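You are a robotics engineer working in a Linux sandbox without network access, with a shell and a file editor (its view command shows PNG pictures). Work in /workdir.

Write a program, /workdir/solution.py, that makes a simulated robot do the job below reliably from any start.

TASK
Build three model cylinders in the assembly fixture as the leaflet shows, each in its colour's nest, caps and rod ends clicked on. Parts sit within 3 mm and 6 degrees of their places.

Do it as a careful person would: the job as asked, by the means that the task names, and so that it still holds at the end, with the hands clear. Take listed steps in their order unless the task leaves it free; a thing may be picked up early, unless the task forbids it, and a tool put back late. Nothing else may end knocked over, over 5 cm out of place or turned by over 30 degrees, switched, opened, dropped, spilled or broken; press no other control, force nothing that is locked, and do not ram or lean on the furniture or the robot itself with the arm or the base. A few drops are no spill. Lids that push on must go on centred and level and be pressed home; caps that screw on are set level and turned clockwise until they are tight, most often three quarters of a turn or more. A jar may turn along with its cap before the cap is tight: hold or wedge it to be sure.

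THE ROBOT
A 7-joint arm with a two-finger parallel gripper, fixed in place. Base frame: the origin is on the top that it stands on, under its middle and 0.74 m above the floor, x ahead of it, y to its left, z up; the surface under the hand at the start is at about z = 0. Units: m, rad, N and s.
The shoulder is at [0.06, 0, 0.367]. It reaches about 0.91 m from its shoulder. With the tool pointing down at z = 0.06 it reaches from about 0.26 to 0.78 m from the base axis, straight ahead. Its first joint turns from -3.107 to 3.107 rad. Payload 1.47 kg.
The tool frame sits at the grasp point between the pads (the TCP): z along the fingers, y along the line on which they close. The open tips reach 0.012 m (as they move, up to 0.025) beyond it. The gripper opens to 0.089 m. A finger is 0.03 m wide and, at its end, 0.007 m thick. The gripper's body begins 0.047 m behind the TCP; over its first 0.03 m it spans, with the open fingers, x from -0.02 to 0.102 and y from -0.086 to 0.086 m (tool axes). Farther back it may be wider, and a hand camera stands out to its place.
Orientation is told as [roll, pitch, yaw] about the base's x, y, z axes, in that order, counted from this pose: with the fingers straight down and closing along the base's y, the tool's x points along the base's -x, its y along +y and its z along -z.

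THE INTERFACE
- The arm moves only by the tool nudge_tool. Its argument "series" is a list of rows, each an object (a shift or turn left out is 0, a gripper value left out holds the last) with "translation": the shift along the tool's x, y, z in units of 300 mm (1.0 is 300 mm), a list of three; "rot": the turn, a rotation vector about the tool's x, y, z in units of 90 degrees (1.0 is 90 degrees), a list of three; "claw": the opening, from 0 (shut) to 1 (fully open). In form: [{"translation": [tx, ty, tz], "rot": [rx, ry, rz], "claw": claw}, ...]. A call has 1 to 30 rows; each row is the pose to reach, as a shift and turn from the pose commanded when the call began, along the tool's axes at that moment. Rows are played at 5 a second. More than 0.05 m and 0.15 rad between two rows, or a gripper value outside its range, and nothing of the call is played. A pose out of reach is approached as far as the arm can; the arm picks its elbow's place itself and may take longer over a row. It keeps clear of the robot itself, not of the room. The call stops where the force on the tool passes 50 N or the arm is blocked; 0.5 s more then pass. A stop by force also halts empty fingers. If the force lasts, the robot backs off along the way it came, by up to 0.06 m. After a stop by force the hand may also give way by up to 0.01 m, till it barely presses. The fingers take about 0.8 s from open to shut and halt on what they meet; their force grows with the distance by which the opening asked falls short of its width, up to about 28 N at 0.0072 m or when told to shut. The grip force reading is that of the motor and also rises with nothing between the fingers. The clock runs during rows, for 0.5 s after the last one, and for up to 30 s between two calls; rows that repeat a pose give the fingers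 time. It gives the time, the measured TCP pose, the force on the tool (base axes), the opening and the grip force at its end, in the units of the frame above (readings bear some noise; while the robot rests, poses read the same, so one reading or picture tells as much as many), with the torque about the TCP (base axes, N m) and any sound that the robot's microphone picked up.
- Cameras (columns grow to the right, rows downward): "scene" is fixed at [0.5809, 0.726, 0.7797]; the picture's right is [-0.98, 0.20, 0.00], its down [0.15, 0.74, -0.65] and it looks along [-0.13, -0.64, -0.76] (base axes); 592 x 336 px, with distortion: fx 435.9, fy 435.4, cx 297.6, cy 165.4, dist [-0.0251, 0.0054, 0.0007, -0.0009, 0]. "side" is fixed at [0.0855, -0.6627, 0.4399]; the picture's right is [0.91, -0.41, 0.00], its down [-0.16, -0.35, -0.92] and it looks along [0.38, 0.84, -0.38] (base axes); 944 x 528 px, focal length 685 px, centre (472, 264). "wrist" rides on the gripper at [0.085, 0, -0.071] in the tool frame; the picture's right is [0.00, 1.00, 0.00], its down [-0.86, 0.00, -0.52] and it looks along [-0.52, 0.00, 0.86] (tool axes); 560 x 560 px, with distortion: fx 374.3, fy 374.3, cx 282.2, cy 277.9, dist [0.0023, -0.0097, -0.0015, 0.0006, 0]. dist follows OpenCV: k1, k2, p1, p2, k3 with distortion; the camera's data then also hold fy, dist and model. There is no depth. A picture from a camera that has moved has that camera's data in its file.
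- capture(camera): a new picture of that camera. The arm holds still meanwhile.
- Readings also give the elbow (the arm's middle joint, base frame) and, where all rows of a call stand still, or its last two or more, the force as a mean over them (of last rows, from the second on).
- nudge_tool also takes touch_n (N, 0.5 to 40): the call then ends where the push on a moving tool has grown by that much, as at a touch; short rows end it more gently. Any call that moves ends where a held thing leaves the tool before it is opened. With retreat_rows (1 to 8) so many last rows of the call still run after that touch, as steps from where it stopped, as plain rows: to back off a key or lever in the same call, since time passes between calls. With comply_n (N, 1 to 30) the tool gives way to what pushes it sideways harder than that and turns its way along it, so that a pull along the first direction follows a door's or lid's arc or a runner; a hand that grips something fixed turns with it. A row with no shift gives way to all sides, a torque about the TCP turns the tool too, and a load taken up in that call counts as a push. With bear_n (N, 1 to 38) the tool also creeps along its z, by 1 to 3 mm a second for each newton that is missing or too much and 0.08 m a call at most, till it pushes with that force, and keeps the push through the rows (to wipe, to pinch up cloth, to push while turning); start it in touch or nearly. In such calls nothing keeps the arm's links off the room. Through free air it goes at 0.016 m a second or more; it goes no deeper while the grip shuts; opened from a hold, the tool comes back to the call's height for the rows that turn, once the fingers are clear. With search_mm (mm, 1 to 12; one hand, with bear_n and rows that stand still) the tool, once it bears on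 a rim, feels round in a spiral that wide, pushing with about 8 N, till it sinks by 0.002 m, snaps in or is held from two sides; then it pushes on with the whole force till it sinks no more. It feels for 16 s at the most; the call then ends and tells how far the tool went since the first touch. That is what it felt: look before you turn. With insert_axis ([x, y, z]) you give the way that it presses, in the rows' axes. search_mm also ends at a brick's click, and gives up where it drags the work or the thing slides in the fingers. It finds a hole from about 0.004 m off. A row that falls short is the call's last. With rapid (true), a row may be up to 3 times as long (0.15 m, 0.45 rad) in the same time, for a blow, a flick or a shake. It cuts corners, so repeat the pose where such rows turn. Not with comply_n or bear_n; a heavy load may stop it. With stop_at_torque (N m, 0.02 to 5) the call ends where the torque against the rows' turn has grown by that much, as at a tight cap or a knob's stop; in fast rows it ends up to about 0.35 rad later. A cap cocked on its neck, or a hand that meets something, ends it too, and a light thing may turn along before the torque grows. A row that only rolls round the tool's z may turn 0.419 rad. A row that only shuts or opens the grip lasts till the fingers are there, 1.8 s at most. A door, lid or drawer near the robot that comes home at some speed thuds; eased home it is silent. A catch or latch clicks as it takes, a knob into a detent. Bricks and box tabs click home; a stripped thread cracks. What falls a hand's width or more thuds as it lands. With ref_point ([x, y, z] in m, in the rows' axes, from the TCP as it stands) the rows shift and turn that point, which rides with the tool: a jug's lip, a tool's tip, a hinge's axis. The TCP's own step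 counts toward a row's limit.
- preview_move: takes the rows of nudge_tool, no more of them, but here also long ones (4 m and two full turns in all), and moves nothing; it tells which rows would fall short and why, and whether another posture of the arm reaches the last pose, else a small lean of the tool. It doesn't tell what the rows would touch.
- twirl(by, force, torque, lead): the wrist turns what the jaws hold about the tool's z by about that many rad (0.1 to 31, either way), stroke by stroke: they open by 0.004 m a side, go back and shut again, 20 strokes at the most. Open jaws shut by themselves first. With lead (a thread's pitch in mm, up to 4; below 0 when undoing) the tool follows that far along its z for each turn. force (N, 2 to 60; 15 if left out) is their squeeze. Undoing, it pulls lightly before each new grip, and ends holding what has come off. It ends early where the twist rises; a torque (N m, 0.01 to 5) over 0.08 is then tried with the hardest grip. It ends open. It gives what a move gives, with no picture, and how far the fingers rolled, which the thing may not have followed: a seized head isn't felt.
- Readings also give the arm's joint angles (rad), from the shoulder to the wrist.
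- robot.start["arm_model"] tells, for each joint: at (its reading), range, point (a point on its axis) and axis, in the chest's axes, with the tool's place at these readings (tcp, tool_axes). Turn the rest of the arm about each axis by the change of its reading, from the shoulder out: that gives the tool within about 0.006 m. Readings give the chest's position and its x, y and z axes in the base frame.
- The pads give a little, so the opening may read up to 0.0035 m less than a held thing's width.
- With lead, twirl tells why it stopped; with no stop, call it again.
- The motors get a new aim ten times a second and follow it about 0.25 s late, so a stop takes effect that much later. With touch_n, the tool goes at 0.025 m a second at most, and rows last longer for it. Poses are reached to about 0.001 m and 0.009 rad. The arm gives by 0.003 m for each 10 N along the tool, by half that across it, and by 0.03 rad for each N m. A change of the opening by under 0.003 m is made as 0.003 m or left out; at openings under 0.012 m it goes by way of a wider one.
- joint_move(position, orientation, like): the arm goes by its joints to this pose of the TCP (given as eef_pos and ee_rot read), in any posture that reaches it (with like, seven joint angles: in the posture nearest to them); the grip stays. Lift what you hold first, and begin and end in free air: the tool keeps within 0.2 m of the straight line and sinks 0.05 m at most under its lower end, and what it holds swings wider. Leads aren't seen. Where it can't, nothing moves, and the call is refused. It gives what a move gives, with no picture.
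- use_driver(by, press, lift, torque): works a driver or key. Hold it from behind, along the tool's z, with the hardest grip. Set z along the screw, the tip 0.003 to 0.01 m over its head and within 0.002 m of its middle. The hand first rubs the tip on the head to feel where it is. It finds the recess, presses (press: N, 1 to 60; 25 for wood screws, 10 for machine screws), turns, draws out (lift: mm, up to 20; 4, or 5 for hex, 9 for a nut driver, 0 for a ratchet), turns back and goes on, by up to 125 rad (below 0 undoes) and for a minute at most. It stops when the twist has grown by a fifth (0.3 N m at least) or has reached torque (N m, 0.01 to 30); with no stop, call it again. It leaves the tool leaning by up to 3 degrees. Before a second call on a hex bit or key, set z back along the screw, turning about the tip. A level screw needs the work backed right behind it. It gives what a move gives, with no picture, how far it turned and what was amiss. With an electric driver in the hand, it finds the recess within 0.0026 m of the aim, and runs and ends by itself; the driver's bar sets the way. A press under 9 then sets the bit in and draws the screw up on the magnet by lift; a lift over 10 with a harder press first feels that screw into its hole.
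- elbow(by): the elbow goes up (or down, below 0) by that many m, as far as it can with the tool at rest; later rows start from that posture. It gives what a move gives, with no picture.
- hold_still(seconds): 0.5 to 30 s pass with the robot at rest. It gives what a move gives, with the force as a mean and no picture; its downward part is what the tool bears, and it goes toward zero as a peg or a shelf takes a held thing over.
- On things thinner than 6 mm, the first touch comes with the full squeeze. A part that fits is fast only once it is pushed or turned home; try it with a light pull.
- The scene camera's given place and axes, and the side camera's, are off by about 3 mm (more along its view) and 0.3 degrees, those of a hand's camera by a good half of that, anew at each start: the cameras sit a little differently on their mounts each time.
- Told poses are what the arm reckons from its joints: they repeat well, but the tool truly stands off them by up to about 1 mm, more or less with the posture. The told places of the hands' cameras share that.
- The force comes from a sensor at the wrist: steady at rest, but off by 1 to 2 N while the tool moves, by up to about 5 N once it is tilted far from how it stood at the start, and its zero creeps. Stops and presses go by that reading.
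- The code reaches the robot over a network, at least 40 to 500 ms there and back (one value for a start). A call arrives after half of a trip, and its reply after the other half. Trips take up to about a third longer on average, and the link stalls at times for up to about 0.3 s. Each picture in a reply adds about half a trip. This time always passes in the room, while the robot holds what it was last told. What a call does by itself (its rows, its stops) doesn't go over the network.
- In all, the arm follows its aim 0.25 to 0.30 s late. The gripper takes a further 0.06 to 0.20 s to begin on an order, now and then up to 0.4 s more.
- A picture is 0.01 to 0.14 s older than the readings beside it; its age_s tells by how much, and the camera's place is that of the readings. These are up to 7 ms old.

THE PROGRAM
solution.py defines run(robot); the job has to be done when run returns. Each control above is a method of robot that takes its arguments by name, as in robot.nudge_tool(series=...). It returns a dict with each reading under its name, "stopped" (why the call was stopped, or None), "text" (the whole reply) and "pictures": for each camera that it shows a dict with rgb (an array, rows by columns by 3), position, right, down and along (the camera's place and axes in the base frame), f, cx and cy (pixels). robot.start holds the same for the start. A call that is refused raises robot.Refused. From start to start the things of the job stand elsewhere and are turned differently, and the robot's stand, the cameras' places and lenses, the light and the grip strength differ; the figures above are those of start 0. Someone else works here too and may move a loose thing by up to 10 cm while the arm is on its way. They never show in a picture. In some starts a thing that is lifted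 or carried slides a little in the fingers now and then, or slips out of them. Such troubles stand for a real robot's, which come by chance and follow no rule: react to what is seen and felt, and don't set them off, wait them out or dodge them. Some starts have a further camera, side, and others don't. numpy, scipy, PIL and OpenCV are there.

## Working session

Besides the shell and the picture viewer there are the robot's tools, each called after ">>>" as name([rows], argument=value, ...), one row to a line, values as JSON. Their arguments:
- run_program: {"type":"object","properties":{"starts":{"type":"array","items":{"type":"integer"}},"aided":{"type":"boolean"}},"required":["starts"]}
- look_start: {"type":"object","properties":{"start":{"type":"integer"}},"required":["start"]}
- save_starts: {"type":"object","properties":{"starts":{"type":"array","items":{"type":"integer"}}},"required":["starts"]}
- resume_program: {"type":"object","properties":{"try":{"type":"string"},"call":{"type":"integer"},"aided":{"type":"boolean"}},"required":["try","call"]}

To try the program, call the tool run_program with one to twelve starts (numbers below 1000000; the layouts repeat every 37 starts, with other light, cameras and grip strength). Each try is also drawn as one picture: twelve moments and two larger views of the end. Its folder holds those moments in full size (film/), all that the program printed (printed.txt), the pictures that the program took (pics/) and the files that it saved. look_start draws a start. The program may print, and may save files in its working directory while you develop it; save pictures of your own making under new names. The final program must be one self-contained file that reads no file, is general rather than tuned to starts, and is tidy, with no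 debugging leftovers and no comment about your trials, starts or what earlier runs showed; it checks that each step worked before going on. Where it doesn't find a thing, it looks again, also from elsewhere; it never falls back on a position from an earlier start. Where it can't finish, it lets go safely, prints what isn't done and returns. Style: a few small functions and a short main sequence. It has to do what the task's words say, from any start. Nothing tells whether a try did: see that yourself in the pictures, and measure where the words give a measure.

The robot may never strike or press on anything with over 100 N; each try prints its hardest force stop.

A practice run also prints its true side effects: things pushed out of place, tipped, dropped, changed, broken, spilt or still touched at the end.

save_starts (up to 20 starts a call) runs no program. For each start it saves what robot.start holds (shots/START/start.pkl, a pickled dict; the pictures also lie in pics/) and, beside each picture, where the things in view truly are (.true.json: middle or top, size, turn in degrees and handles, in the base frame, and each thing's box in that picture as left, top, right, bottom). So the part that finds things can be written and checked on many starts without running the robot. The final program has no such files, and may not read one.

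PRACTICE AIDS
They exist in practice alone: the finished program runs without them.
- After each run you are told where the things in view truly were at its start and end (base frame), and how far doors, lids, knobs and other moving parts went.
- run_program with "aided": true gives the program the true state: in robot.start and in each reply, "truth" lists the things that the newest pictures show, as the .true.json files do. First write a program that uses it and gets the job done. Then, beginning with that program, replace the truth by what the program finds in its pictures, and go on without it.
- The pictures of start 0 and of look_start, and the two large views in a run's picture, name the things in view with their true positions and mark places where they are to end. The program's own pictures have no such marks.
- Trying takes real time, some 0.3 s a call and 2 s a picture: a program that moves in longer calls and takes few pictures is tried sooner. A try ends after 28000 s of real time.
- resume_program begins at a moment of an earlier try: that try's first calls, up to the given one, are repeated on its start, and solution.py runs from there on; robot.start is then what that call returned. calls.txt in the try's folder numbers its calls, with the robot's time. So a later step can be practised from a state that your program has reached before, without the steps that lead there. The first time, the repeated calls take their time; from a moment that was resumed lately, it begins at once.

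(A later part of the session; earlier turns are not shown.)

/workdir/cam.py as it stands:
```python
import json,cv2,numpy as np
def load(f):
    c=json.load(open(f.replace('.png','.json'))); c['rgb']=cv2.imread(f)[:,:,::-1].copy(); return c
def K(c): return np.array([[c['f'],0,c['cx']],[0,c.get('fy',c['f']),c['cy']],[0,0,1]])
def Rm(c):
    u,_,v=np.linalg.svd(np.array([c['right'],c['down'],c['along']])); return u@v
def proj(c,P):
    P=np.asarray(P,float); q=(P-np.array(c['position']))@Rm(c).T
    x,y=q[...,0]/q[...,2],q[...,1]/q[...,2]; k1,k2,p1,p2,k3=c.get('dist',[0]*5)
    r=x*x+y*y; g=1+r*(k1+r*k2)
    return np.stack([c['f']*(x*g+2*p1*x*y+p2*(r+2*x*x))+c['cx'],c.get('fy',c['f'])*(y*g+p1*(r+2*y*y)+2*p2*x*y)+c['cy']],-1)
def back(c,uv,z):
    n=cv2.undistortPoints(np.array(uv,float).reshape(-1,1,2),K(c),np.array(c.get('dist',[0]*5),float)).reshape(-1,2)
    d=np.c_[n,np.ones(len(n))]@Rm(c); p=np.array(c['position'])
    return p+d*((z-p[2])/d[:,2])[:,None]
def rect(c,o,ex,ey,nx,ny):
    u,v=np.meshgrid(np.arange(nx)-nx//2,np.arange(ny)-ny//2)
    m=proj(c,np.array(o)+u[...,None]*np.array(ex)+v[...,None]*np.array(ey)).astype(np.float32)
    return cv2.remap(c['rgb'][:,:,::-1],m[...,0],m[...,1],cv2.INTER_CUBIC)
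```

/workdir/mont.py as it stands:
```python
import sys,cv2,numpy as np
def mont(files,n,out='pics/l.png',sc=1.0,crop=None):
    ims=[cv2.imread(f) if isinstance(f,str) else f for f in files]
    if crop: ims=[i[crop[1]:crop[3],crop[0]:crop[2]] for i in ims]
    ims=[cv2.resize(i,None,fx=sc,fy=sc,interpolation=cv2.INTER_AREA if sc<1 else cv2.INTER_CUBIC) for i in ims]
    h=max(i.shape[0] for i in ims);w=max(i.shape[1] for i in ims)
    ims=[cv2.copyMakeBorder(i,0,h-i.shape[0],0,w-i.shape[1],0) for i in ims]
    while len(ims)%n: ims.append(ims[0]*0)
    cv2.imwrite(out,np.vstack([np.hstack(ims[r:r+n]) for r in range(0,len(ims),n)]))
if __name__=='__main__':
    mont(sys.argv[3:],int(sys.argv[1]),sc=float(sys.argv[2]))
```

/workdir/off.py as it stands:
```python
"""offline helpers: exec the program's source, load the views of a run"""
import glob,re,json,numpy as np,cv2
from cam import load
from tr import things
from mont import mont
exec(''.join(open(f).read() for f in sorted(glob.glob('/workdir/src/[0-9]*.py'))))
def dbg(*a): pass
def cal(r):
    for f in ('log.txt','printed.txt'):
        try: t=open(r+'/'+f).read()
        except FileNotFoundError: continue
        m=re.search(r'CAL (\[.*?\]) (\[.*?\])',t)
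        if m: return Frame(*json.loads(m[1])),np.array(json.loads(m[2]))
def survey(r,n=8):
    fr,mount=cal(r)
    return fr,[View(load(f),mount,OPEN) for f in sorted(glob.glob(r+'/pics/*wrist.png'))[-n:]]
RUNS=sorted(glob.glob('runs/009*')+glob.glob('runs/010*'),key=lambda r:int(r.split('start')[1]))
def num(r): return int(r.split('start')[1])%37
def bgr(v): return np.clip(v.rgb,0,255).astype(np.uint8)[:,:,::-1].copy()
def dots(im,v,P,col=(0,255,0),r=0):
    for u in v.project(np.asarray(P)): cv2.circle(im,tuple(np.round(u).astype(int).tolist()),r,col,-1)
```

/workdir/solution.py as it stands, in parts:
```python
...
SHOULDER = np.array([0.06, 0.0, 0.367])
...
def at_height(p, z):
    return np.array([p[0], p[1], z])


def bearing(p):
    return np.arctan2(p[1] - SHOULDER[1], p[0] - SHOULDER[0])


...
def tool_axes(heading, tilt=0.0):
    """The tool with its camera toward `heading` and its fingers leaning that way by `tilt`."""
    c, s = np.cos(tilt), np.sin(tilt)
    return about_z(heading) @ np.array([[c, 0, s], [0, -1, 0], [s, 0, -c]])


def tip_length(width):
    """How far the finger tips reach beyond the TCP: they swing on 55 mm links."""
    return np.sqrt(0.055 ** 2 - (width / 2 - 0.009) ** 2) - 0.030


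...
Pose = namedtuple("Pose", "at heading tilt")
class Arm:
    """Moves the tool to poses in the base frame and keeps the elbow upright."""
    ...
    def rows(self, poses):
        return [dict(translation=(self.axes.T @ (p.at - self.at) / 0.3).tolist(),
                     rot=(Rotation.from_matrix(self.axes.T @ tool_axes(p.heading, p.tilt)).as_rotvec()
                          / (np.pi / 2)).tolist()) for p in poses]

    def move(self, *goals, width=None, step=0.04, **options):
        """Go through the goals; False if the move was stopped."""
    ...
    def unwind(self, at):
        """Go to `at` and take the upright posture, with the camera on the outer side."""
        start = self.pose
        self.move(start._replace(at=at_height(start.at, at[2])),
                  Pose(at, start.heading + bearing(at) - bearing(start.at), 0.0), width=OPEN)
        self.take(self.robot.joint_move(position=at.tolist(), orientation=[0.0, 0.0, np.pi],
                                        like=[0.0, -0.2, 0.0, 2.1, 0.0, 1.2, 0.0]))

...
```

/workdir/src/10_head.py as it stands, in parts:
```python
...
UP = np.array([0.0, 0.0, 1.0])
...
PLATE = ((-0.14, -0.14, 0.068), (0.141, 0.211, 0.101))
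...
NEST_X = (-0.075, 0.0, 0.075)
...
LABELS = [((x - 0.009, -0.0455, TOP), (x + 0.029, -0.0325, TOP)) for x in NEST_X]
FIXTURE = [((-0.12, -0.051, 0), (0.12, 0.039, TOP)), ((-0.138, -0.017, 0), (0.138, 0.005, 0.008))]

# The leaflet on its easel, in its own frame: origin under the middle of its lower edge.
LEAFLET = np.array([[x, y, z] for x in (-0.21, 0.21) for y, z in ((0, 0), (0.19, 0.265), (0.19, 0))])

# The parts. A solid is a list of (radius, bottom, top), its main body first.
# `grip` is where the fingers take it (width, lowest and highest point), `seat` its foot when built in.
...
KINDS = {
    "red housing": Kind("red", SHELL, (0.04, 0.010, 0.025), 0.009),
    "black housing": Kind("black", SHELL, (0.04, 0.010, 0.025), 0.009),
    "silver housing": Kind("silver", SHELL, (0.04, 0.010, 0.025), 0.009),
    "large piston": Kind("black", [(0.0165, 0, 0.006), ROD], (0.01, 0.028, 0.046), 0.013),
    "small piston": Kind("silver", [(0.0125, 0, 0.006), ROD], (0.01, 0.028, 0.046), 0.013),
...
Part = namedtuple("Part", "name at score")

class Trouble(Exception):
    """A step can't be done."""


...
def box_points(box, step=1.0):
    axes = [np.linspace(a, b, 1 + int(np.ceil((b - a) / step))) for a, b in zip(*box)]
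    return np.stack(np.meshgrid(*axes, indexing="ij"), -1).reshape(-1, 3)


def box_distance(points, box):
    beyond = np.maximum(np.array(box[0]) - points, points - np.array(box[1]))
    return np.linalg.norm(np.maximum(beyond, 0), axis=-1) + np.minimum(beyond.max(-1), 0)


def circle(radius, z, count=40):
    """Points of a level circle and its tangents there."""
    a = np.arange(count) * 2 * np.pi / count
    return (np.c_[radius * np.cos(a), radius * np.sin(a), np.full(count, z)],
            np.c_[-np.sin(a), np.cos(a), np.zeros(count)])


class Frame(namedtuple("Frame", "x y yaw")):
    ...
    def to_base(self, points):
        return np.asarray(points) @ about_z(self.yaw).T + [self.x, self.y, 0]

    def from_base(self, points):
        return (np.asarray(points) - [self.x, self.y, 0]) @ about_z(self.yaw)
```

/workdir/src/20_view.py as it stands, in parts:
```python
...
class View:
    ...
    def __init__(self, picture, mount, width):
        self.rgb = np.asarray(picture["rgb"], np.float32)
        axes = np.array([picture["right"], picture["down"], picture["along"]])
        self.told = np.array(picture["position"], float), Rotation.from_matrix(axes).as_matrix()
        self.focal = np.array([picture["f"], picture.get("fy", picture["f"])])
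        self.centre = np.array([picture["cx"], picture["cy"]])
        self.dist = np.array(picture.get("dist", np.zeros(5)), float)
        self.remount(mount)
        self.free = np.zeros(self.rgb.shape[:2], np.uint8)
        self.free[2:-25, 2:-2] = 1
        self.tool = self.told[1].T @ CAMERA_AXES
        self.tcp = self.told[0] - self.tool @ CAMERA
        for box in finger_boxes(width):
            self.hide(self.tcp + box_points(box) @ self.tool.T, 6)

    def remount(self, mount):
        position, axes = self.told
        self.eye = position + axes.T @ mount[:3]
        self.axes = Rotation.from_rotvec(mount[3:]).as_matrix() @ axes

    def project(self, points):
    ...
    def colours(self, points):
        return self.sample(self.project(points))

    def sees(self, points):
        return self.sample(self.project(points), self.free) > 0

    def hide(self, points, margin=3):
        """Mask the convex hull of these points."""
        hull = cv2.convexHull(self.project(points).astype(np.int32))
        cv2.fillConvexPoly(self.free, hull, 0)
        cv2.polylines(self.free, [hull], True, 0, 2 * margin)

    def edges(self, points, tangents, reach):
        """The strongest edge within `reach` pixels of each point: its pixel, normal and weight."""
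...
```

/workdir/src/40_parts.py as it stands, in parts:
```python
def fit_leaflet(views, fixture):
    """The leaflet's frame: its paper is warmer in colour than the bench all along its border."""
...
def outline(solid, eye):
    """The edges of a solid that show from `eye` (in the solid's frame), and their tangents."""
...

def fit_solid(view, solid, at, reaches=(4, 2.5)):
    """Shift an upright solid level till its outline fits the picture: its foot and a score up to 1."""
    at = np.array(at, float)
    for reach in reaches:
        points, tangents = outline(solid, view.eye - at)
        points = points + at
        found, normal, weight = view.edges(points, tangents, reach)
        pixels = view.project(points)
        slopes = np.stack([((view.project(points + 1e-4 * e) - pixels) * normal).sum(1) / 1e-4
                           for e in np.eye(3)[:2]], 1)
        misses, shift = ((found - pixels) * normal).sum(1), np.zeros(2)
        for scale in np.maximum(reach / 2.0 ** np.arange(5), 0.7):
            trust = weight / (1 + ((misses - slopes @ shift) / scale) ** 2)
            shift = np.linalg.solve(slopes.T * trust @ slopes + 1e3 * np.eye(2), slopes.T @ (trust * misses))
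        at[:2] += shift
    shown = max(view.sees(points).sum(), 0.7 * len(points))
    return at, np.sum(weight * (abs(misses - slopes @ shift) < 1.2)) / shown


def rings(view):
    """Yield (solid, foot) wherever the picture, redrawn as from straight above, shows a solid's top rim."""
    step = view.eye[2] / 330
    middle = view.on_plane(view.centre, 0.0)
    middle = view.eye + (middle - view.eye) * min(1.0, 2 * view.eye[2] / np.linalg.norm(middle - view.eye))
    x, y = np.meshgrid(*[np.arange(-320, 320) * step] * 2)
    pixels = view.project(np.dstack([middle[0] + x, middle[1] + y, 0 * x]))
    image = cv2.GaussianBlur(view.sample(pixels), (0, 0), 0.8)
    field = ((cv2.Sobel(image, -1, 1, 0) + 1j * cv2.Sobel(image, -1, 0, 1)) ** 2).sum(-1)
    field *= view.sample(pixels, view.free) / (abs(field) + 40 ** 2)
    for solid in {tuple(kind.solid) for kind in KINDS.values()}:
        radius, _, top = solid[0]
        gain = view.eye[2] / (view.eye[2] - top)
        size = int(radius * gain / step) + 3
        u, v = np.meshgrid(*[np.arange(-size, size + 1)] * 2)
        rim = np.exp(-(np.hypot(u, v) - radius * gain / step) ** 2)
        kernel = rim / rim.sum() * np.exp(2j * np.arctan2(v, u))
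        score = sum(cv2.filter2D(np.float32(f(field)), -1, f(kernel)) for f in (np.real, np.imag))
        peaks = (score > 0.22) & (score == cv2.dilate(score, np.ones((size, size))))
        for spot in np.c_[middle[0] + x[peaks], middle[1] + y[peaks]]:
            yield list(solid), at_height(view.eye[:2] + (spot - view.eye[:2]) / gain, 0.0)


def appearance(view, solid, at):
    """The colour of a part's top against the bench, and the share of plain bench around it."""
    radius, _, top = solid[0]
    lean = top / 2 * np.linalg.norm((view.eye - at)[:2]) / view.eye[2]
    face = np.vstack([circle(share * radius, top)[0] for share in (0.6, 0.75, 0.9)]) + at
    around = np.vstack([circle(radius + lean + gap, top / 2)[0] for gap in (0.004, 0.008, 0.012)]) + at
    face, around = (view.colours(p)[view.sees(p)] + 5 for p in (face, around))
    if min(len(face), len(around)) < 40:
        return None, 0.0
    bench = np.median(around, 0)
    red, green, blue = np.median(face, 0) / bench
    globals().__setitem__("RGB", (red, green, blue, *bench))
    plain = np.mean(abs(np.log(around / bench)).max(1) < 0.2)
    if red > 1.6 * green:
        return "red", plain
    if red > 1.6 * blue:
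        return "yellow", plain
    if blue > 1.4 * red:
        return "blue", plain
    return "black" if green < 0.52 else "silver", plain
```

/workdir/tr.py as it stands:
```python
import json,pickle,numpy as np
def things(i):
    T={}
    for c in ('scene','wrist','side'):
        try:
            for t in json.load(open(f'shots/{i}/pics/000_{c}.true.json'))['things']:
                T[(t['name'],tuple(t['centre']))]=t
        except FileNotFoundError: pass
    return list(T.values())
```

```bash
cd /workdir && python3 - <<'E'
s=open('src/40_parts.py').read()
s=s.replace('''def rings(view):
    """Yield (solid, foot) wherever the picture, redrawn as from straight above, shows a solid's top rim."""''','''def rims(view):
    """Yield (solid, foot) wherever the picture, redrawn as from straight above, shows a solid's top rim."""''')
s=s.replace("score > 0.22","score > 0.27")
old=s[s.index("def appearance"):]
new='''def appearance(view, solid, at, bench):
    """The colour of a part's top, and the share of plain bench around it."""
    radius, _, top = solid[0]
    lean = top / 2 * np.linalg.norm((view.eye - at)[:2]) / view.eye[2]
    face = np.vstack([circle(share * radius, top)[0] for share in (0.6, 0.75, 0.9)]) + at
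    around = np.vstack([circle(radius + lean + gap, top / 2)[0] for gap in (0.004, 0.008, 0.012)]) + at
    face, around = (view.colours(p)[view.sees(p)] + 5 for p in (face, around))
    if min(len(face), len(around)) < 40:
        return None, 0.0
    shade = np.median(around, 0)
    even, tinted = abs(np.log(around / shade)).max(1) < 0.2, np.ptp(np.log(around / bench), axis=1) > 0.13
    return colour_name(np.median(face, 0) / shade), np.mean(even & ~tinted)


def colour_name(ratio):
    """Name a colour that is given in parts of the bench's."""
    red, green, blue = ratio
    tests = (("red", red > 1.6 * green), ("yellow", red > 1.6 * blue), ("blue", blue > 1.4 * red),
             ("black", green < 0.52), ("silver", True))
    return next(name for name, holds in tests if holds)


def solid_points(solid, at):
    return np.vstack([circle(radius, z, 24)[0] for radius, *ends in solid for z in ends]) + at
'''
s=s.replace(old,new)
open('src/40_parts.py','w').write(s)
E
cat > src/50_bench.py <<'E'


# ---------------------------------------------------------------- what is known of the bench

class Bench:
    """The fixture, the leaflet, the loose parts and what has been built so far."""

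    def __init__(self, fixture):
        self.fixture, self.leaflet, self.parts = fixture, None, []
        self.nests = [fixture.to_base([x, 0, 0]) for x in NEST_X]
        self.built = [[] for _ in NEST_X]

    def assemblies(self):
        """The points of what stands in each nest."""
        return [np.vstack([solid_points(KINDS[name].solid, nest + KINDS[name].seat * UP) for name in names])
                for nest, names in zip(self.nests, self.built) if names]

    def mask(self, view):
        """Hide all that isn't open bench from a view; returns the bench's colour in it."""
        fixture = [self.fixture.to_base(box_points(box)) for box in FIXTURE]
        for points in fixture + self.assemblies() + [self.leaflet.to_base(LEAFLET), box_points(PLATE)]:
            view.hide(points, 2)
        spots = self.fixture.to_base(box_points(WORK_AREA, 0.01))
        return np.median(np.vstack([view.colours(spots)[view.sees(spots)], view.rgb[99, ::20]]), 0) + 5

    def has_room(self, at, radius):
        local = self.fixture.from_base(at)
        return (box_distance(local, WORK_AREA) < 0.11
                and min(box_distance(local, box) for box in FIXTURE) > radius - 0.004)

    def note(self, view):
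        """Take in the parts that a picture shows and drop those that it shows to be gone."""
        colour, found = self.mask(view), []
        for solid, at in rims(view):
            if self.has_room(at, solid[0][0]):
                at, fit = fit_solid(view, solid, at)
                shade, plain = appearance(view, solid, at, colour)
                found += [Part(name, at, fit * plain) for name, kind in KINDS.items()
                          if (kind.colour, kind.solid) == (shade, solid) and fit * plain > 0.3]
        seen = []
        for part in sorted(found, key=lambda p: -p.score):
            solid = KINDS[part.name].solid
            if view.sees(circle(solid[0][0] / 2, solid[0][2])[0] + part.at).mean() > 0.5:
                view.hide(solid_points(solid, part.at))
                seen.append(part)
        self.parts = seen + [old for old in self.parts if not is_gone(old, view, seen)]
        return seen


def is_gone(part, view, seen):
    solid = KINDS[part.name].solid
    if any(np.linalg.norm(part.at - new.at) < solid[0][0] + 0.006 for new in seen):
        return True
    in_sight = view.sees(solid_points(solid, part.at)).all() and np.linalg.norm(view.eye - part.at) < 0.5
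    return in_sight and fit_solid(view, solid, part.at)[1] < 0.2
E
python3 - <<'E'
s=open('/workdir/src/10_head.py').read()
s=s.replace('''
# The leaflet on''','''WORK_AREA = ((-0.41, -0.27, 0), (0.41, 0.26, 0))

# The leaflet on''').replace("0.008))]\n\nWORK","0.008))]\nWORK")
open('/workdir/src/10_head.py','w').write(s)
E
cat > t7.py <<'E'
from off import *
import time,sys,pickle
NM={'short spring':'spring','blue cap':'cap'}
for r in RUNS:
    fr,V=survey(r); b=Bench(fr); b.leaflet=fit_leaflet(V,fr)
    T=[(NM.get(t['name'],t['name']),np.array(t['centre'][:2])) for t in things(num(r)) if NM.get(t['name'],t['name']) in KINDS]
    t0=time.time(); cnt=[0]*15; fp=[]
    for k,v in enumerate(V):
        for p in b.note(v):
            m=[i for i,(n,c) in enumerate(T) if n==p.name and np.linalg.norm(c-p.at[:2])<0.005]
            if m: cnt[m[0]]+=1
            else: fp.append((k,p.name,p.at[:2].round(3).tolist(),round(float(p.score),2)))
    miss=[(n,c) for n,c in T if not any(p.name==n and np.linalg.norm(c-p.at[:2])<0.005 for p in b.parts)]
    print(r,len(b.parts),'miss',miss,cnt,'fp',fp,round((time.time()-t0)/8,2))
E
python3 t7.py
```

```text
runs/010_start0 16 miss [('red housing', array([0.704, 0.234])), ('small piston', array([0.41 , 0.202]))] [1, 2, 6, 3, 2, 1, 3, 4, 4, 2, 4, 5, 2, 2, 6] fp [(0, 'spring', [0.414, 0.201], 0.62), (2, 'black housing', [0.538, 0.283], 0.38), (3, 'red housing', [0.698, 0.226], 0.35), (4, 'spring', [0.408, 0.198], 0.46), (5, 'spring', [0.069, -0.212], 0.34)] 0.59
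runs/010_start2 16 miss [] [4, 2, 1, 2, 2, 4, 1, 3, 4, 4, 6, 5, 2, 4, 5] fp [(0, 'spring', [0.605, 0.242], 0.62), (0, 'cap', [0.245, 0.133], 0.39), (1, 'spring', [0.699, 0.09], 0.37), (1, 'spring', [0.697, 0.074], 0.33), (2, 'spring', [0.613, 0.242], 0.5), (4, 'spring', [0.326, 0.296], 0.44), (4, 'small piston', [0.253, 0.31], 0.43)] 0.61
runs/009_start3 16 miss [('spring', array([0.352, 0.389]))] [2, 3, 4, 2, 4, 4, 4, 5, 1, 4, 4, 2, 2, 4, 1] fp [(2, 'spring', [0.353, 0.301], 0.59), (2, 'small piston', [0.24, 0.116], 0.31), (3, 'rod end', [0.556, 0.296], 0.48), (4, 'spring', [0.361, 0.389], 0.43), (5, 'spring', [0.95, 0.195], 0.31)] 0.56
runs/010_start4 15 miss [('silver housing', array([0.55 , 0.292])), ('spring', array([0.389, 0.447]))] [2, 3, 2, 3, 2, 4, 2, 2, 0, 3, 3, 3, 1, 5, 5] fp [(0, 'spring', [0.552, 0.088], 0.49), (0, 'cap', [0.26, 0.108], 0.41), (0, 'spring', [0.395, 0.44], 0.38), (2, 'spring', [0.548, 0.079], 0.51), (2, 'spring', [0.562, 0.281], 0.32), (3, 'silver housing', [0.552, 0.272], 0.32), (7, 'spring', [0.548, 0.287], 0.58)] 0.57
runs/010_start7 16 miss [] [2, 3, 1, 2, 2, 2, 6, 1, 4, 4, 5, 5, 2, 5, 5] fp [(1, 'spring', [0.739, 0.25], 0.55), (5, 'spring', [0.105, -0.246], 0.38)] 0.56
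runs/009_start8 15 miss [('spring', array([0.536, 0.153]))] [2, 5, 3, 2, 4, 2, 4, 5, 4, 4, 2, 6, 2, 1, 2] fp [(1, 'spring', [0.208, 0.252], 0.38), (2, 'spring', [0.333, 0.065], 0.36), (7, 'small piston', [0.535, 0.15], 0.46)] 0.58
runs/010_start10 15 miss [('spring', array([0.545, 0.016]))] [1, 2, 4, 2, 1, 3, 3, 2, 1, 3, 3, 4, 5, 2, 4] fp [(0, 'spring', [0.541, 0.025], 0.38), (1, 'small piston', [0.425, 0.199], 0.33), (2, 'red housing', [0.673, 0.107], 0.41), (4, 'small piston', [0.545, 0.016], 0.47)] 0.57
runs/009_start11 16 miss [('red housing', array([ 0.725, -0.171]))] [2, 2, 2, 1, 3, 5, 3, 2, 3, 2, 4, 6, 5, 5, 2] fp [(3, 'red housing', [0.712, -0.184], 0.35), (4, 'spring', [0.358, -0.127], 0.51), (5, 'spring', [-0.05, -0.197], 0.37)] 0.66
runs/010_start12 16 miss [('black housing', array([0.324, 0.128]))] [3, 1, 2, 5, 3, 2, 4, 1, 1, 4, 5, 4, 2, 3, 3] fp [(0, 'red housing', [0.566, 0.103], 0.3), (2, 'spring', [0.612, 0.005], 0.49), (5, 'spring', [0.033, -0.319], 0.31), (7, 'black housing', [0.33, 0.127], 0.43)] 0.55
runs/010_start17 16 miss [('spring', array([0.4  , 0.281]))] [3, 2, 2, 1, 2, 5, 2, 3, 3, 3, 5, 5, 6, 2, 4] fp [(0, 'spring', [0.516, 0.318], 0.56), (0, 'spring', [0.523, 0.326], 0.39), (1, 'spring', [0.515, 0.322], 0.55), (2, 'spring', [0.411, 0.28], 0.44), (3, 'spring', [0.405, 0.277], 0.74), (3, 'small piston', [0.533, 0.178], 0.48), (5, 'spring', [0.035, -0.177], 0.31)] 0.56
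runs/010_start18 17 miss [] [2, 3, 1, 4, 5, 3, 4, 5, 3, 2, 3, 5, 5, 2, 3] fp [(0, 'spring', [0.324, -0.146], 0.54), (1, 'small piston', [0.323, -0.141], 0.41), (5, 'spring', [-0.15, -0.199], 0.36), (6, 'black housing', [0.346, -0.075], 0.32)] 0.63
runs/010_start19 16 miss [('spring', array([0.56 , 0.051])), ('spring', array([0.561, 0.12 ])), ('spring', array([0.291, 0.002]))] [1, 2, 1, 4, 3, 1, 3, 2, 3, 4, 2, 6, 3, 2, 5] fp [(0, 'spring', [0.56, 0.125], 0.44), (0, 'small piston', [0.561, 0.05], 0.37), (1, 'spring', [0.563, 0.125], 0.46), (1, 'cap', [0.362, 0.118], 0.34), (3, 'small piston', [0.565, 0.05], 0.5), (3, 'small piston', [0.563, 0.119], 0.43), (4, 'spring', [0.3, -0.005], 0.52), (4, 'spring', [0.56, 0.044], 0.38), (5, 'spring', [0.293, -0.012], 0.44), (5, 'spring', [0.071, -0.283], 0.34), (7, 'spring', [0.297, 0.006], 0.8)] 0.58
```

```bash
cd /workdir && cat > t8.py <<'E'
from off import *
ims=[]
for r,nm in (('runs/010_start19','short spring'),('runs/010_start17','short spring'),('runs/010_start19','small piston'),('runs/010_start0','small piston'),('runs/010_start4','silver housing')):
    fr,V=survey(r,13); k=0
    C=[np.array(t['centre'])*[1,1,0] for t in things(num(r)) if t['name']==nm]
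    kind=KINDS[nm.replace('short ','')]
    L=[(np.linalg.norm(v.eye-c),v,c) for v in V for c in C if v.sees(solid_points(kind.solid,c)).all()]
    L.sort(key=lambda x:x[0])
    row=[]
    for d,v,c in (L[:4]+L[4:][-6:])[:10]:
        u=v.project(c+[0,0,kind.solid[-1][2]/2]); h=(0.02 if 'spring' in nm else 0.035)*374/d
        M=np.array([[h/90,0,u[0]-h],[0,h/90,u[1]-h]])
        im=cv2.warpAffine(bgr(v),M,(180,180),flags=cv2.INTER_CUBIC|cv2.WARP_INVERSE_MAP)
        cv2.putText(im,'%.2f'%d,(2,12),0,0.4,(0,0,255)); row.append(im)
    ims+=row+[row[0]*0]*(10-len(row))
mont(ims,10)
E
python3 t8.py
```

```text
(no output)
```

View /workdir/pics/l.png

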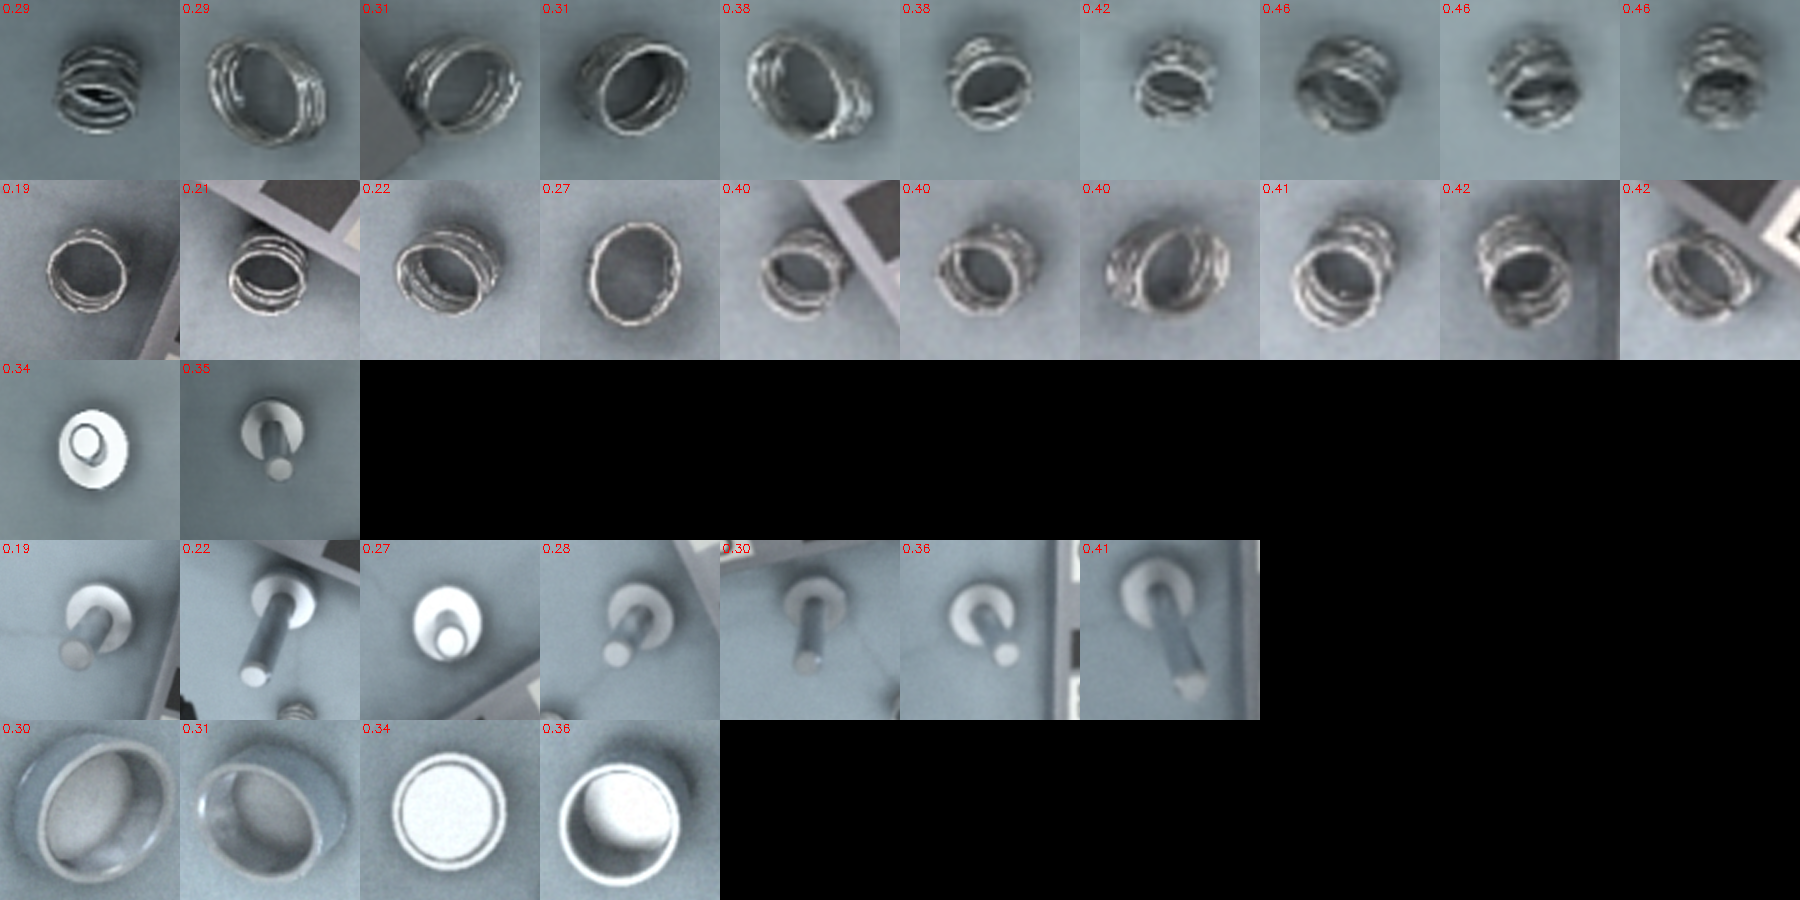

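```bash
cd /workdir && python3 - <<'E'
s=open('src/10_head.py').read()
old=s[s.index("# The parts. A solid"):s.index("class Trouble")]
new='''# The parts. A solid is a list of (radius, bottom, top), its main body first. `shade` bounds the brightness
# against the bench, `grip` is the width, bottom and top of the place to hold, `seat` the foot's built-in height.
Kind = namedtuple("Kind", "hue shade solid grip seat")
SHELL, ROD = ((0.02, 0, 0.025), (0.017, 0.025, 0.025)), (0.005, 0.006, 0.047)
KINDS = {
    "red housing": Kind("red", (0, 9), SHELL, (0.04, 0.010, 0.025), 0.009),
    "black housing": Kind("grey", (0, 0.55), SHELL, (0.04, 0.010, 0.025), 0.009),
    "silver housing": Kind("grey", (0.55, 9), SHELL, (0.04, 0.010, 0.025), 0.009),
    "large piston": Kind("grey", (0, 0.6), ((0.0165, 0, 0.006), ROD), (0.01, 0.028, 0.046), 0.013),
    "small piston": Kind("grey", (0.75, 9), ((0.0125, 0, 0.006), ROD), (0.01, 0.028, 0.046), 0.013),
    "spring": Kind("grey", (0.4, 0.92), ((0.008, 0, 0.011),), (0.016, 0.002, 0.011), 0.019),
    "cap": Kind("blue", (0, 9), ((0.02, 0.004, 0.011), (0.006, 0.011, 0.011)), (0.04, 0.005, 0.011), 0.031),
    "rod end": Kind("yellow", (0, 9), ((0.009, 0, 0.015),), (0.018, 0.003, 0.015), 0.0525),
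}
Part = namedtuple("Part", "name at score")


'''
s=s.replace(old,new); open('src/10_head.py','w').write(s)
s=open('src/40_parts.py').read()
old=s[s.index("def fit_solid"):s.index("def rims")]
new='''def fit_solid(views, solid, at, reaches=(4, 2.5)):
    """Shift an upright solid level till its outline fits: its foot, and for each view a score up to 1."""
    at = np.array(at, float)
    for reach in reaches:
        matches = [match_outline(view, solid, at, reach) for view in views]
        slopes, misses, weights = (np.concatenate(column) for column in zip(*matches))
        shift = np.zeros(2)
        for scale in np.maximum(reach / 2.0 ** np.arange(5), 0.7):
            trust = weights / weights.max(initial=1e-9) / (1 + ((misses - slopes @ shift) / scale) ** 2)
            shift = np.linalg.solve(slopes.T * trust @ slopes + 1e5 * np.eye(2), slopes.T @ (trust * misses))
        at[:2] += shift
    return at, np.array([weight @ (abs(miss - slope @ shift) < 1.2) for slope, miss, weight in matches])


def match_outline(view, solid, at, reach):
    """For each point of the outline: pixels it moves per level shift, pixels to its edge, and a weight."""
    points, tangents = outline(solid, view.eye - at)
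    points = points + at
    found, normal, weight = view.edges(points, tangents, reach)
    pixels = view.project(points)
    slopes = [((view.project(points + 1e-4 * e) - pixels) * normal).sum(1) / 1e-4 for e in np.eye(3)[:2]]
    shown = max(view.sees(points).sum(), 0.7 * len(points))
    return np.transpose(slopes), ((found - pixels) * normal).sum(1), weight / shown


'''
s=s.replace(old,new)
s=s.replace("{tuple(kind.solid) for kind in KINDS.values()}","{kind.solid for kind in KINDS.values()}").replace("yield list(solid),","yield solid,")
old=s[s.index("def appearance"):s.index("def solid_points")]
new='''def appearance(view, solid, at):
    """The colour of a part's top in parts of the bench's, and the share of plain bench around it."""
    radius, _, top = solid[0]
    lean = top / 2 * np.linalg.norm((view.eye - at)[:2]) / view.eye[2]
    face = np.vstack([circle(share * radius, top)[0] for share in (0.6, 0.75, 0.9)]) + at
    around = np.vstack([circle(radius + lean + gap, top / 2)[0] for gap in (0.003, 0.007, 0.011)]) + at
    face, around = (view.colours(p)[view.sees(p)] + 5 for p in (face, around))
    if min(len(face), len(around)) < 20:
        return np.ones(3), 0.0
    shade = np.median(around, 0)
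    even, tinted = abs(np.log(around / shade)).max(1) < 0.2, np.ptp(np.log(around / view.bench), axis=1) > 0.13
    return np.median(face, 0) / shade, np.mean(even & ~tinted)


def hue(colour):
    red, green, blue = colour
    return "red" if red > 1.6 * green else "yellow" if red > 1.6 * blue else "blue" if blue > 1.4 * red else "grey"


def identify(views, solid, at):
    """The part that stands here with this shape, by all the views that show the place; else None."""
    views = [view for view in views if view.shows(solid_points(solid, at), 0.7)]
    if not views:
        return None
    at, fits = fit_solid(views, solid, at)
    colours, plain = zip(*(appearance(view, solid, at) for view in views))
    colour, score = np.median(colours, 0), np.mean(fits * plain) * (1 if len(views) > 1 else 0.85)
    for name, kind in KINDS.items():
        if (kind.solid, kind.hue) == (solid, hue(colour)) and kind.shade[0] < colour[1] < kind.shade[1]:
            return Part(name, at, score) if score > 0.25 else None
    return None


'''
s=s.replace(old,new); open('src/40_parts.py','w').write(s)
s=open('src/20_view.py').read()
s=s.replace('''    def hide(self''','''    def shows(self, points, share=1.0):
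        return self.sees(points).mean() >= share and np.linalg.norm(points[0] - self.eye) < 0.55

    def hide(self''')
s=s.replace("        self.remount(mount)\n        self.free","        self.remount(mount)\n        self.bench = np.median(self.rgb, (0, 1)) + 5\n        self.free")
open('src/20_view.py','w').write(s)
s=open('src/50_bench.py').read()
old=s[s.index("    def mask"):]
new='''    def mask(self, view):
        """Hide all that isn't open bench from a view, and measure the bench's colour in it."""
        fixture = [self.fixture.to_base(box_points(box)) for box in FIXTURE]
        for points in fixture + self.assemblies() + [self.leaflet.to_base(LEAFLET), box_points(PLATE)]:
            view.hide(points, 2)
        spots = self.fixture.to_base(box_points(WORK_AREA, 0.01))
        if view.sees(spots).sum() > 50:
            view.bench = np.median(view.colours(spots)[view.sees(spots)], 0) + 5

    def has_room(self, at, radius):
        local = self.fixture.from_base(at)
        return (box_distance(local, WORK_AREA) < 0.11
                and min(box_distance(local, box) for box in FIXTURE) > radius - 0.004)

    def note(self, views):
        """Take in the parts that these pictures show and drop those that they show to be gone."""
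        for view in views:
            self.mask(view)
        guesses = [identify([view], solid, at) for view in views for solid, at in rims(view)
                   if self.has_room(at, solid[0][0])]
        found = [identify(views, KINDS[guess.name].solid, guess.at) for guess in guesses if guess]
        found = sorted(filter(None, found), key=lambda part: -part.score)
        parts = []
        for part in found + [old for old in self.parts if not is_gone(old, views)]:
            if not any(overlap(part, other) for other in parts):
                parts.append(part)
        self.parts = parts


def overlap(a, b):
    return np.linalg.norm(a.at - b.at) < KINDS[a.name].solid[0][0] + KINDS[b.name].solid[0][0] - 0.002


def is_gone(part, views):
    solid = KINDS[part.name].solid
    return any(view.shows(solid_points(solid, part.at)) and fit_solid([view], solid, part.at)[1][0] < 0.2
               for view in views)
'''
s=s.replace(old,new); open('src/50_bench.py','w').write(s)
E
cat > t7.py <<'E'
from off import *
import time,sys,pickle
NM={'short spring':'spring','blue cap':'cap'}
for r in RUNS:
    fr,V=survey(r); b=Bench(fr); b.leaflet=fit_leaflet(V,fr)
    T=[(NM.get(t['name'],t['name']),np.array(t['centre'][:2])) for t in things(num(r)) if NM.get(t['name'],t['name']) in KINDS]
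    t0=time.time(); b.note(V)
    ok=lambda p,n,c:p.name==n and np.linalg.norm(c-p.at[:2])<0.004
    fp=[(p.name,p.at[:2].round(3).tolist(),round(float(p.score),2)) for p in b.parts if not any(ok(p,*t) for t in T)]
    tp=[(round(float(p.score),2),p.name) for p in b.parts if any(ok(p,*t) for t in T)]
    miss=[t for t in T if not any(ok(p,*t) for p in b.parts)]
    print(r[5:],'miss',miss,'fp',fp,sorted(tp)[:2],round((time.time()-t0),1))
E
python3 t7.py
```

```text
010_start0 miss [] fp [] [(0.48, 'spring'), (0.5, 'small piston')] 6.0
010_start2 miss [] fp [] [(0.52, 'small piston'), (0.6, 'large piston')] 6.5
009_start3 miss [] fp [('spring', [0.95, 0.195], 0.25)] [(0.48, 'small piston'), (0.51, 'silver housing')] 5.3
010_start4 miss [('spring', array([0.389, 0.447]))] fp [('spring', [0.393, 0.443], 0.59)] [(0.54, 'spring'), (0.56, 'spring')] 5.2
010_start7 miss [] fp [] [(0.43, 'spring'), (0.51, 'spring')] 6.2
009_start8 miss [] fp [] [(0.53, 'small piston'), (0.56, 'silver housing')] 6.3
010_start10 miss [] fp [] [(0.4, 'small piston'), (0.55, 'spring')] 5.4
009_start11 miss [] fp [('spring', [-0.051, -0.196], 0.27)] [(0.54, 'spring'), (0.56, 'spring')] 5.7
010_start12 miss [] fp [('spring', [0.034, -0.318], 0.29)] [(0.45, 'spring'), (0.54, 'spring')] 5.6
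010_start17 miss [] fp [('spring', [0.035, -0.176], 0.27)] [(0.45, 'spring'), (0.51, 'small piston')] 5.9
010_start18 miss [] fp [] [(0.32, 'rod end'), (0.35, 'spring')] 6.1
010_start19 miss [] fp [('spring', [0.07, -0.283], 0.26)] [(0.42, 'small piston'), (0.46, 'spring')] 5.4
```

```bash
cd /workdir
cp src/70_tmp.py /tmp/70_tmp.py; cat > /tmp/exp.py <<'E'

def grasp_pose(at, low, width, heading, tilt, offset):
    axes = tool_axes(heading, tilt)
    crossing = at_height(at, low + abs(np.sin(tilt)) * (0.0155 + np.sign(tilt) * offset))
    return Pose(crossing - axes @ [offset, 0, tip_length(width)], heading, tilt)

def wristd(p):
    b = bearing(p.at)
    w = p.at - 0.2468 * tool_axes(p.heading, p.tilt)[:, 2] - 0.076 * tool_axes(b, p.tilt * np.cos(p.heading - b))[:, 0]
    return np.linalg.norm(w - SHOULDER)

def run(robot):
    arm = Arm(robot)
    arm.unwind(np.array([0.47, 0.0, 0.36]))
    arm.move(Pose(np.array([0.33, 0.0, 0.2]), 0.0, 0.0))
    for at in ([0.151, 0.011], [0.155, -0.121], [0.168, 0.066], [0.166, 0.174], [0.21, 0.0], [0.24, 0.0],[0.26,0.0]):
        for dh in (0, 0.6):
            out = []
            for tilt in (0, -0.2, -0.3, -0.4, -0.5, -0.6, -0.7):
                g = grasp_pose(at, 0.002, 0.018, bearing(at) + dh, tilt, 0.005 if tilt else 0)
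                h = g._replace(at=g.at - 0.075 * tool_axes(g.heading, g.tilt)[:, 2])
                h2 = g._replace(at=g.at - 0.13 * tool_axes(g.heading, g.tilt)[:, 2])
                r = robot.preview_move(series=arm.rows([h2, h, g]))
                ok = 'every row' in r['text']
                out.append('%.1f:%s(%d,%d)' % (tilt, 'ok' if ok else 'NO', wristd(h) * 1000, wristd(g) * 1000))
                if not ok and dh == 0 and tilt in (0,-0.3) and at[0] in (0.151,0.24): print(r['text'][:330])
            print(at, dh, ' '.join(out))
E
cat src/[1-6]*.py /tmp/exp.py > solution.py
```

```text
(no output)
```

>>> run_program(starts=[18])

```text
start 18: the program ran to its end; ended at 38 s after 101 calls; force stops 0; side effects: none; picture: runs/011_start18/film.png
truly, at the start (base frame, m): red housing middle [0.391, -0.377, 0.013], turned 157.0 degrees; large piston middle [0.649, -0.281, 0.024], turned 15.0 degrees; short spring middle [0.656, -0.375, 0.006], turned -138.0 degrees; black housing middle [0.38, -0.056, 0.013], turned -124.0 degrees; small piston middle [0.318, -0.142, 0.024], turned 36.0 degrees; short spring middle [0.594, -0.275, 0.006], turned -123.0 degrees; silver housing middle [0.534, -0.167, 0.013], turned -128.0 degrees; large piston middle [0.226, -0.297, 0.024], turned -156.0 degrees; short spring middle [0.361, -0.322, 0.006], turned 10.0 degrees; blue cap middle [0.141, -0.366, 0.006], turned -121.0 degrees; rod end middle [0.151, 0.011, 0.009], turned -28.0 degrees; blue cap middle [0.106, -0.224, 0.006], turned 126.0 degrees; rod end middle [0.193, -0.035, 0.009], turned 23.0 degrees; blue cap middle [0.003, -0.4, 0.006], turned 35.0 degrees; rod end middle [0.318, -0.283, 0.009], turned -75.0 degrees
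truly, at the end (base frame, m): red housing middle [0.391, -0.377, 0.013], turned 157.0 degrees; large piston middle [0.649, -0.281, 0.024], turned 15.0 degrees; short spring middle [0.656, -0.375, 0.006], turned -138.0 degrees; black housing middle [0.38, -0.056, 0.013], turned -124.0 degrees; small piston middle [0.318, -0.142, 0.024], turned 36.0 degrees; short spring middle [0.594, -0.275, 0.006], turned -123.0 degrees; silver housing middle [0.534, -0.167, 0.013], turned -128.0 degrees; large piston middle [0.226, -0.297, 0.024], turned -156.0 degrees; short spring middle [0.361, -0.322, 0.006], turned 10.0 degrees; blue cap middle [0.141, -0.366, 0.006], turned -121.0 degrees; rod end middle [0.151, 0.011, 0.009], turned -28.0 degrees; blue cap middle [0.106, -0.224, 0.006], turned 126.0 degrees; rod end middle [0.193, -0.035, 0.009], turned 23.0 degrees; blue cap middle [0.003, -0.4, 0.006], turned 35.0 degrees; rod end middle [0.318, -0.283, 0.009], turned -75.0 degrees
would fall short: row 1, 2, 3 (row 1: joint 2, 4 at its end (1 is at the shoulder); short by 0.069 m and 0.052 rad; no clear posture reaches the last pose from here; it does with the tool turned by [-0.052, 0.524, 0.0] rad about the base axes)
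would fall short: row 3 (row 3: the arm would meet the robot's body; short by 0.039 m and 0.0 rad; no clear posture reaches the last pose from here; it does with the tool turned by [-0.192, 0.157, 0.052] rad about the base axes)
[0.151, 0.011] 0 0.0:NO(24,94) -0.2:NO(81,104) -0.3:NO(116,122) -0.4:NO(152,146) -0.5:ok(187,172) -0.6:ok(222,199) -0.7:ok(256,227)
[0.151, 0.011] 0.6 0.0:NO(24,94) -0.2:NO(76,104) -0.3:NO(110,122) -0.4:NO(143,143) -0.5:NO(177,168) -0.6:NO(211,193) -0.7:NO(244,220)
[0.155, -0.121] 0 0.0:NO(79,121) -0.2:NO(143,151) -0.3:ok(179,175) -0.4:ok(214,201) -0.5:ok(249,228) -0.6:ok(284,256) -0.7:ok(317,284)
[0.155, -0.121] 0.6 0.0:NO(79,121) -0.2:ok(136,148) -0.3:ok(168,169) -0.4:ok(202,193) -0.5:ok(235,219) -0.6:ok(268,245) -0.7:ok(300,271)
[0.168, 0.066] 0 0.0:NO(53,106) -0.2:NO(116,129) -0.3:NO(151,151) -0.4:ok(187,176) -0.5:ok(222,203) -0.6:ok(256,231) -0.7:ok(290,259)
[0.168, 0.066] 0.6 0.0:NO(53,106) -0.2:NO(109,127) -0.3:NO(142,147) -0.4:NO(176,170) -0.5:NO(209,196) -0.6:NO(243,222) -0.7:NO(275,248)
[0.166, 0.174] 0 0.0:NO(129,158) -0.2:NO(193,195) -0.3:NO(228,221) -0.4:NO(264,247) -0.5:NO(299,275) -0.6:NO(333,303) -0.7:ok(367,331)
[0.166, 0.174] 0.6 0.0:NO(129,158) -0.2:NO(184,190) -0.3:NO(217,213) -0.4:NO(249,237) -0.5:NO(282,263) -0.6:NO(315,289) -0.7:NO(346,315)
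[0.21, 0.0] 0 0.0:NO(76,119) -0.2:ok(139,148) -0.3:ok(175,171) -0.4:ok(210,197) -0.5:ok(245,224) -0.6:ok(280,252) -0.7:ok(314,280)
[0.21, 0.0] 0.6 0.0:NO(76,119) -0.2:ok(132,144) -0.3:ok(165,166) -0.4:ok(198,190) -0.5:ok(231,215) -0.6:ok(264,241) -0.7:ok(297,268)
[0.24, 0.0] 0 0.0:ok(105,139) -0.2:ok(169,174) -0.3:ok(205,198) -0.4:ok(240,225) -0.5:ok(275,253) -0.6:ok(310,281) -0.7:ok(343,309)
[0.24, 0.0] 0.6 0.0:ok(105,139) -0.2:ok(161,169) -0.3:ok(194,192) -0.4:ok(227,216) -0.5:ok(260,242) -0.6:ok(292,268) -0.7:ok(324,294)
[0.26, 0.0] 0 0.0:ok(125,155) -0.2:ok(189,192) -0.3:ok(225,217) -0.4:ok(260,244) -0.5:ok(295,272) -0.6:ok(330,300) -0.7:ok(363,328)
[0.26, 0.0] 0.6 0.0:ok(125,155) -0.2:ok(181,187) -0.3:ok(213,210) -0.4:ok(246,234) -0.5:ok(279,260) -0.6:ok(311,285) -0.7:ok(343,312)
```

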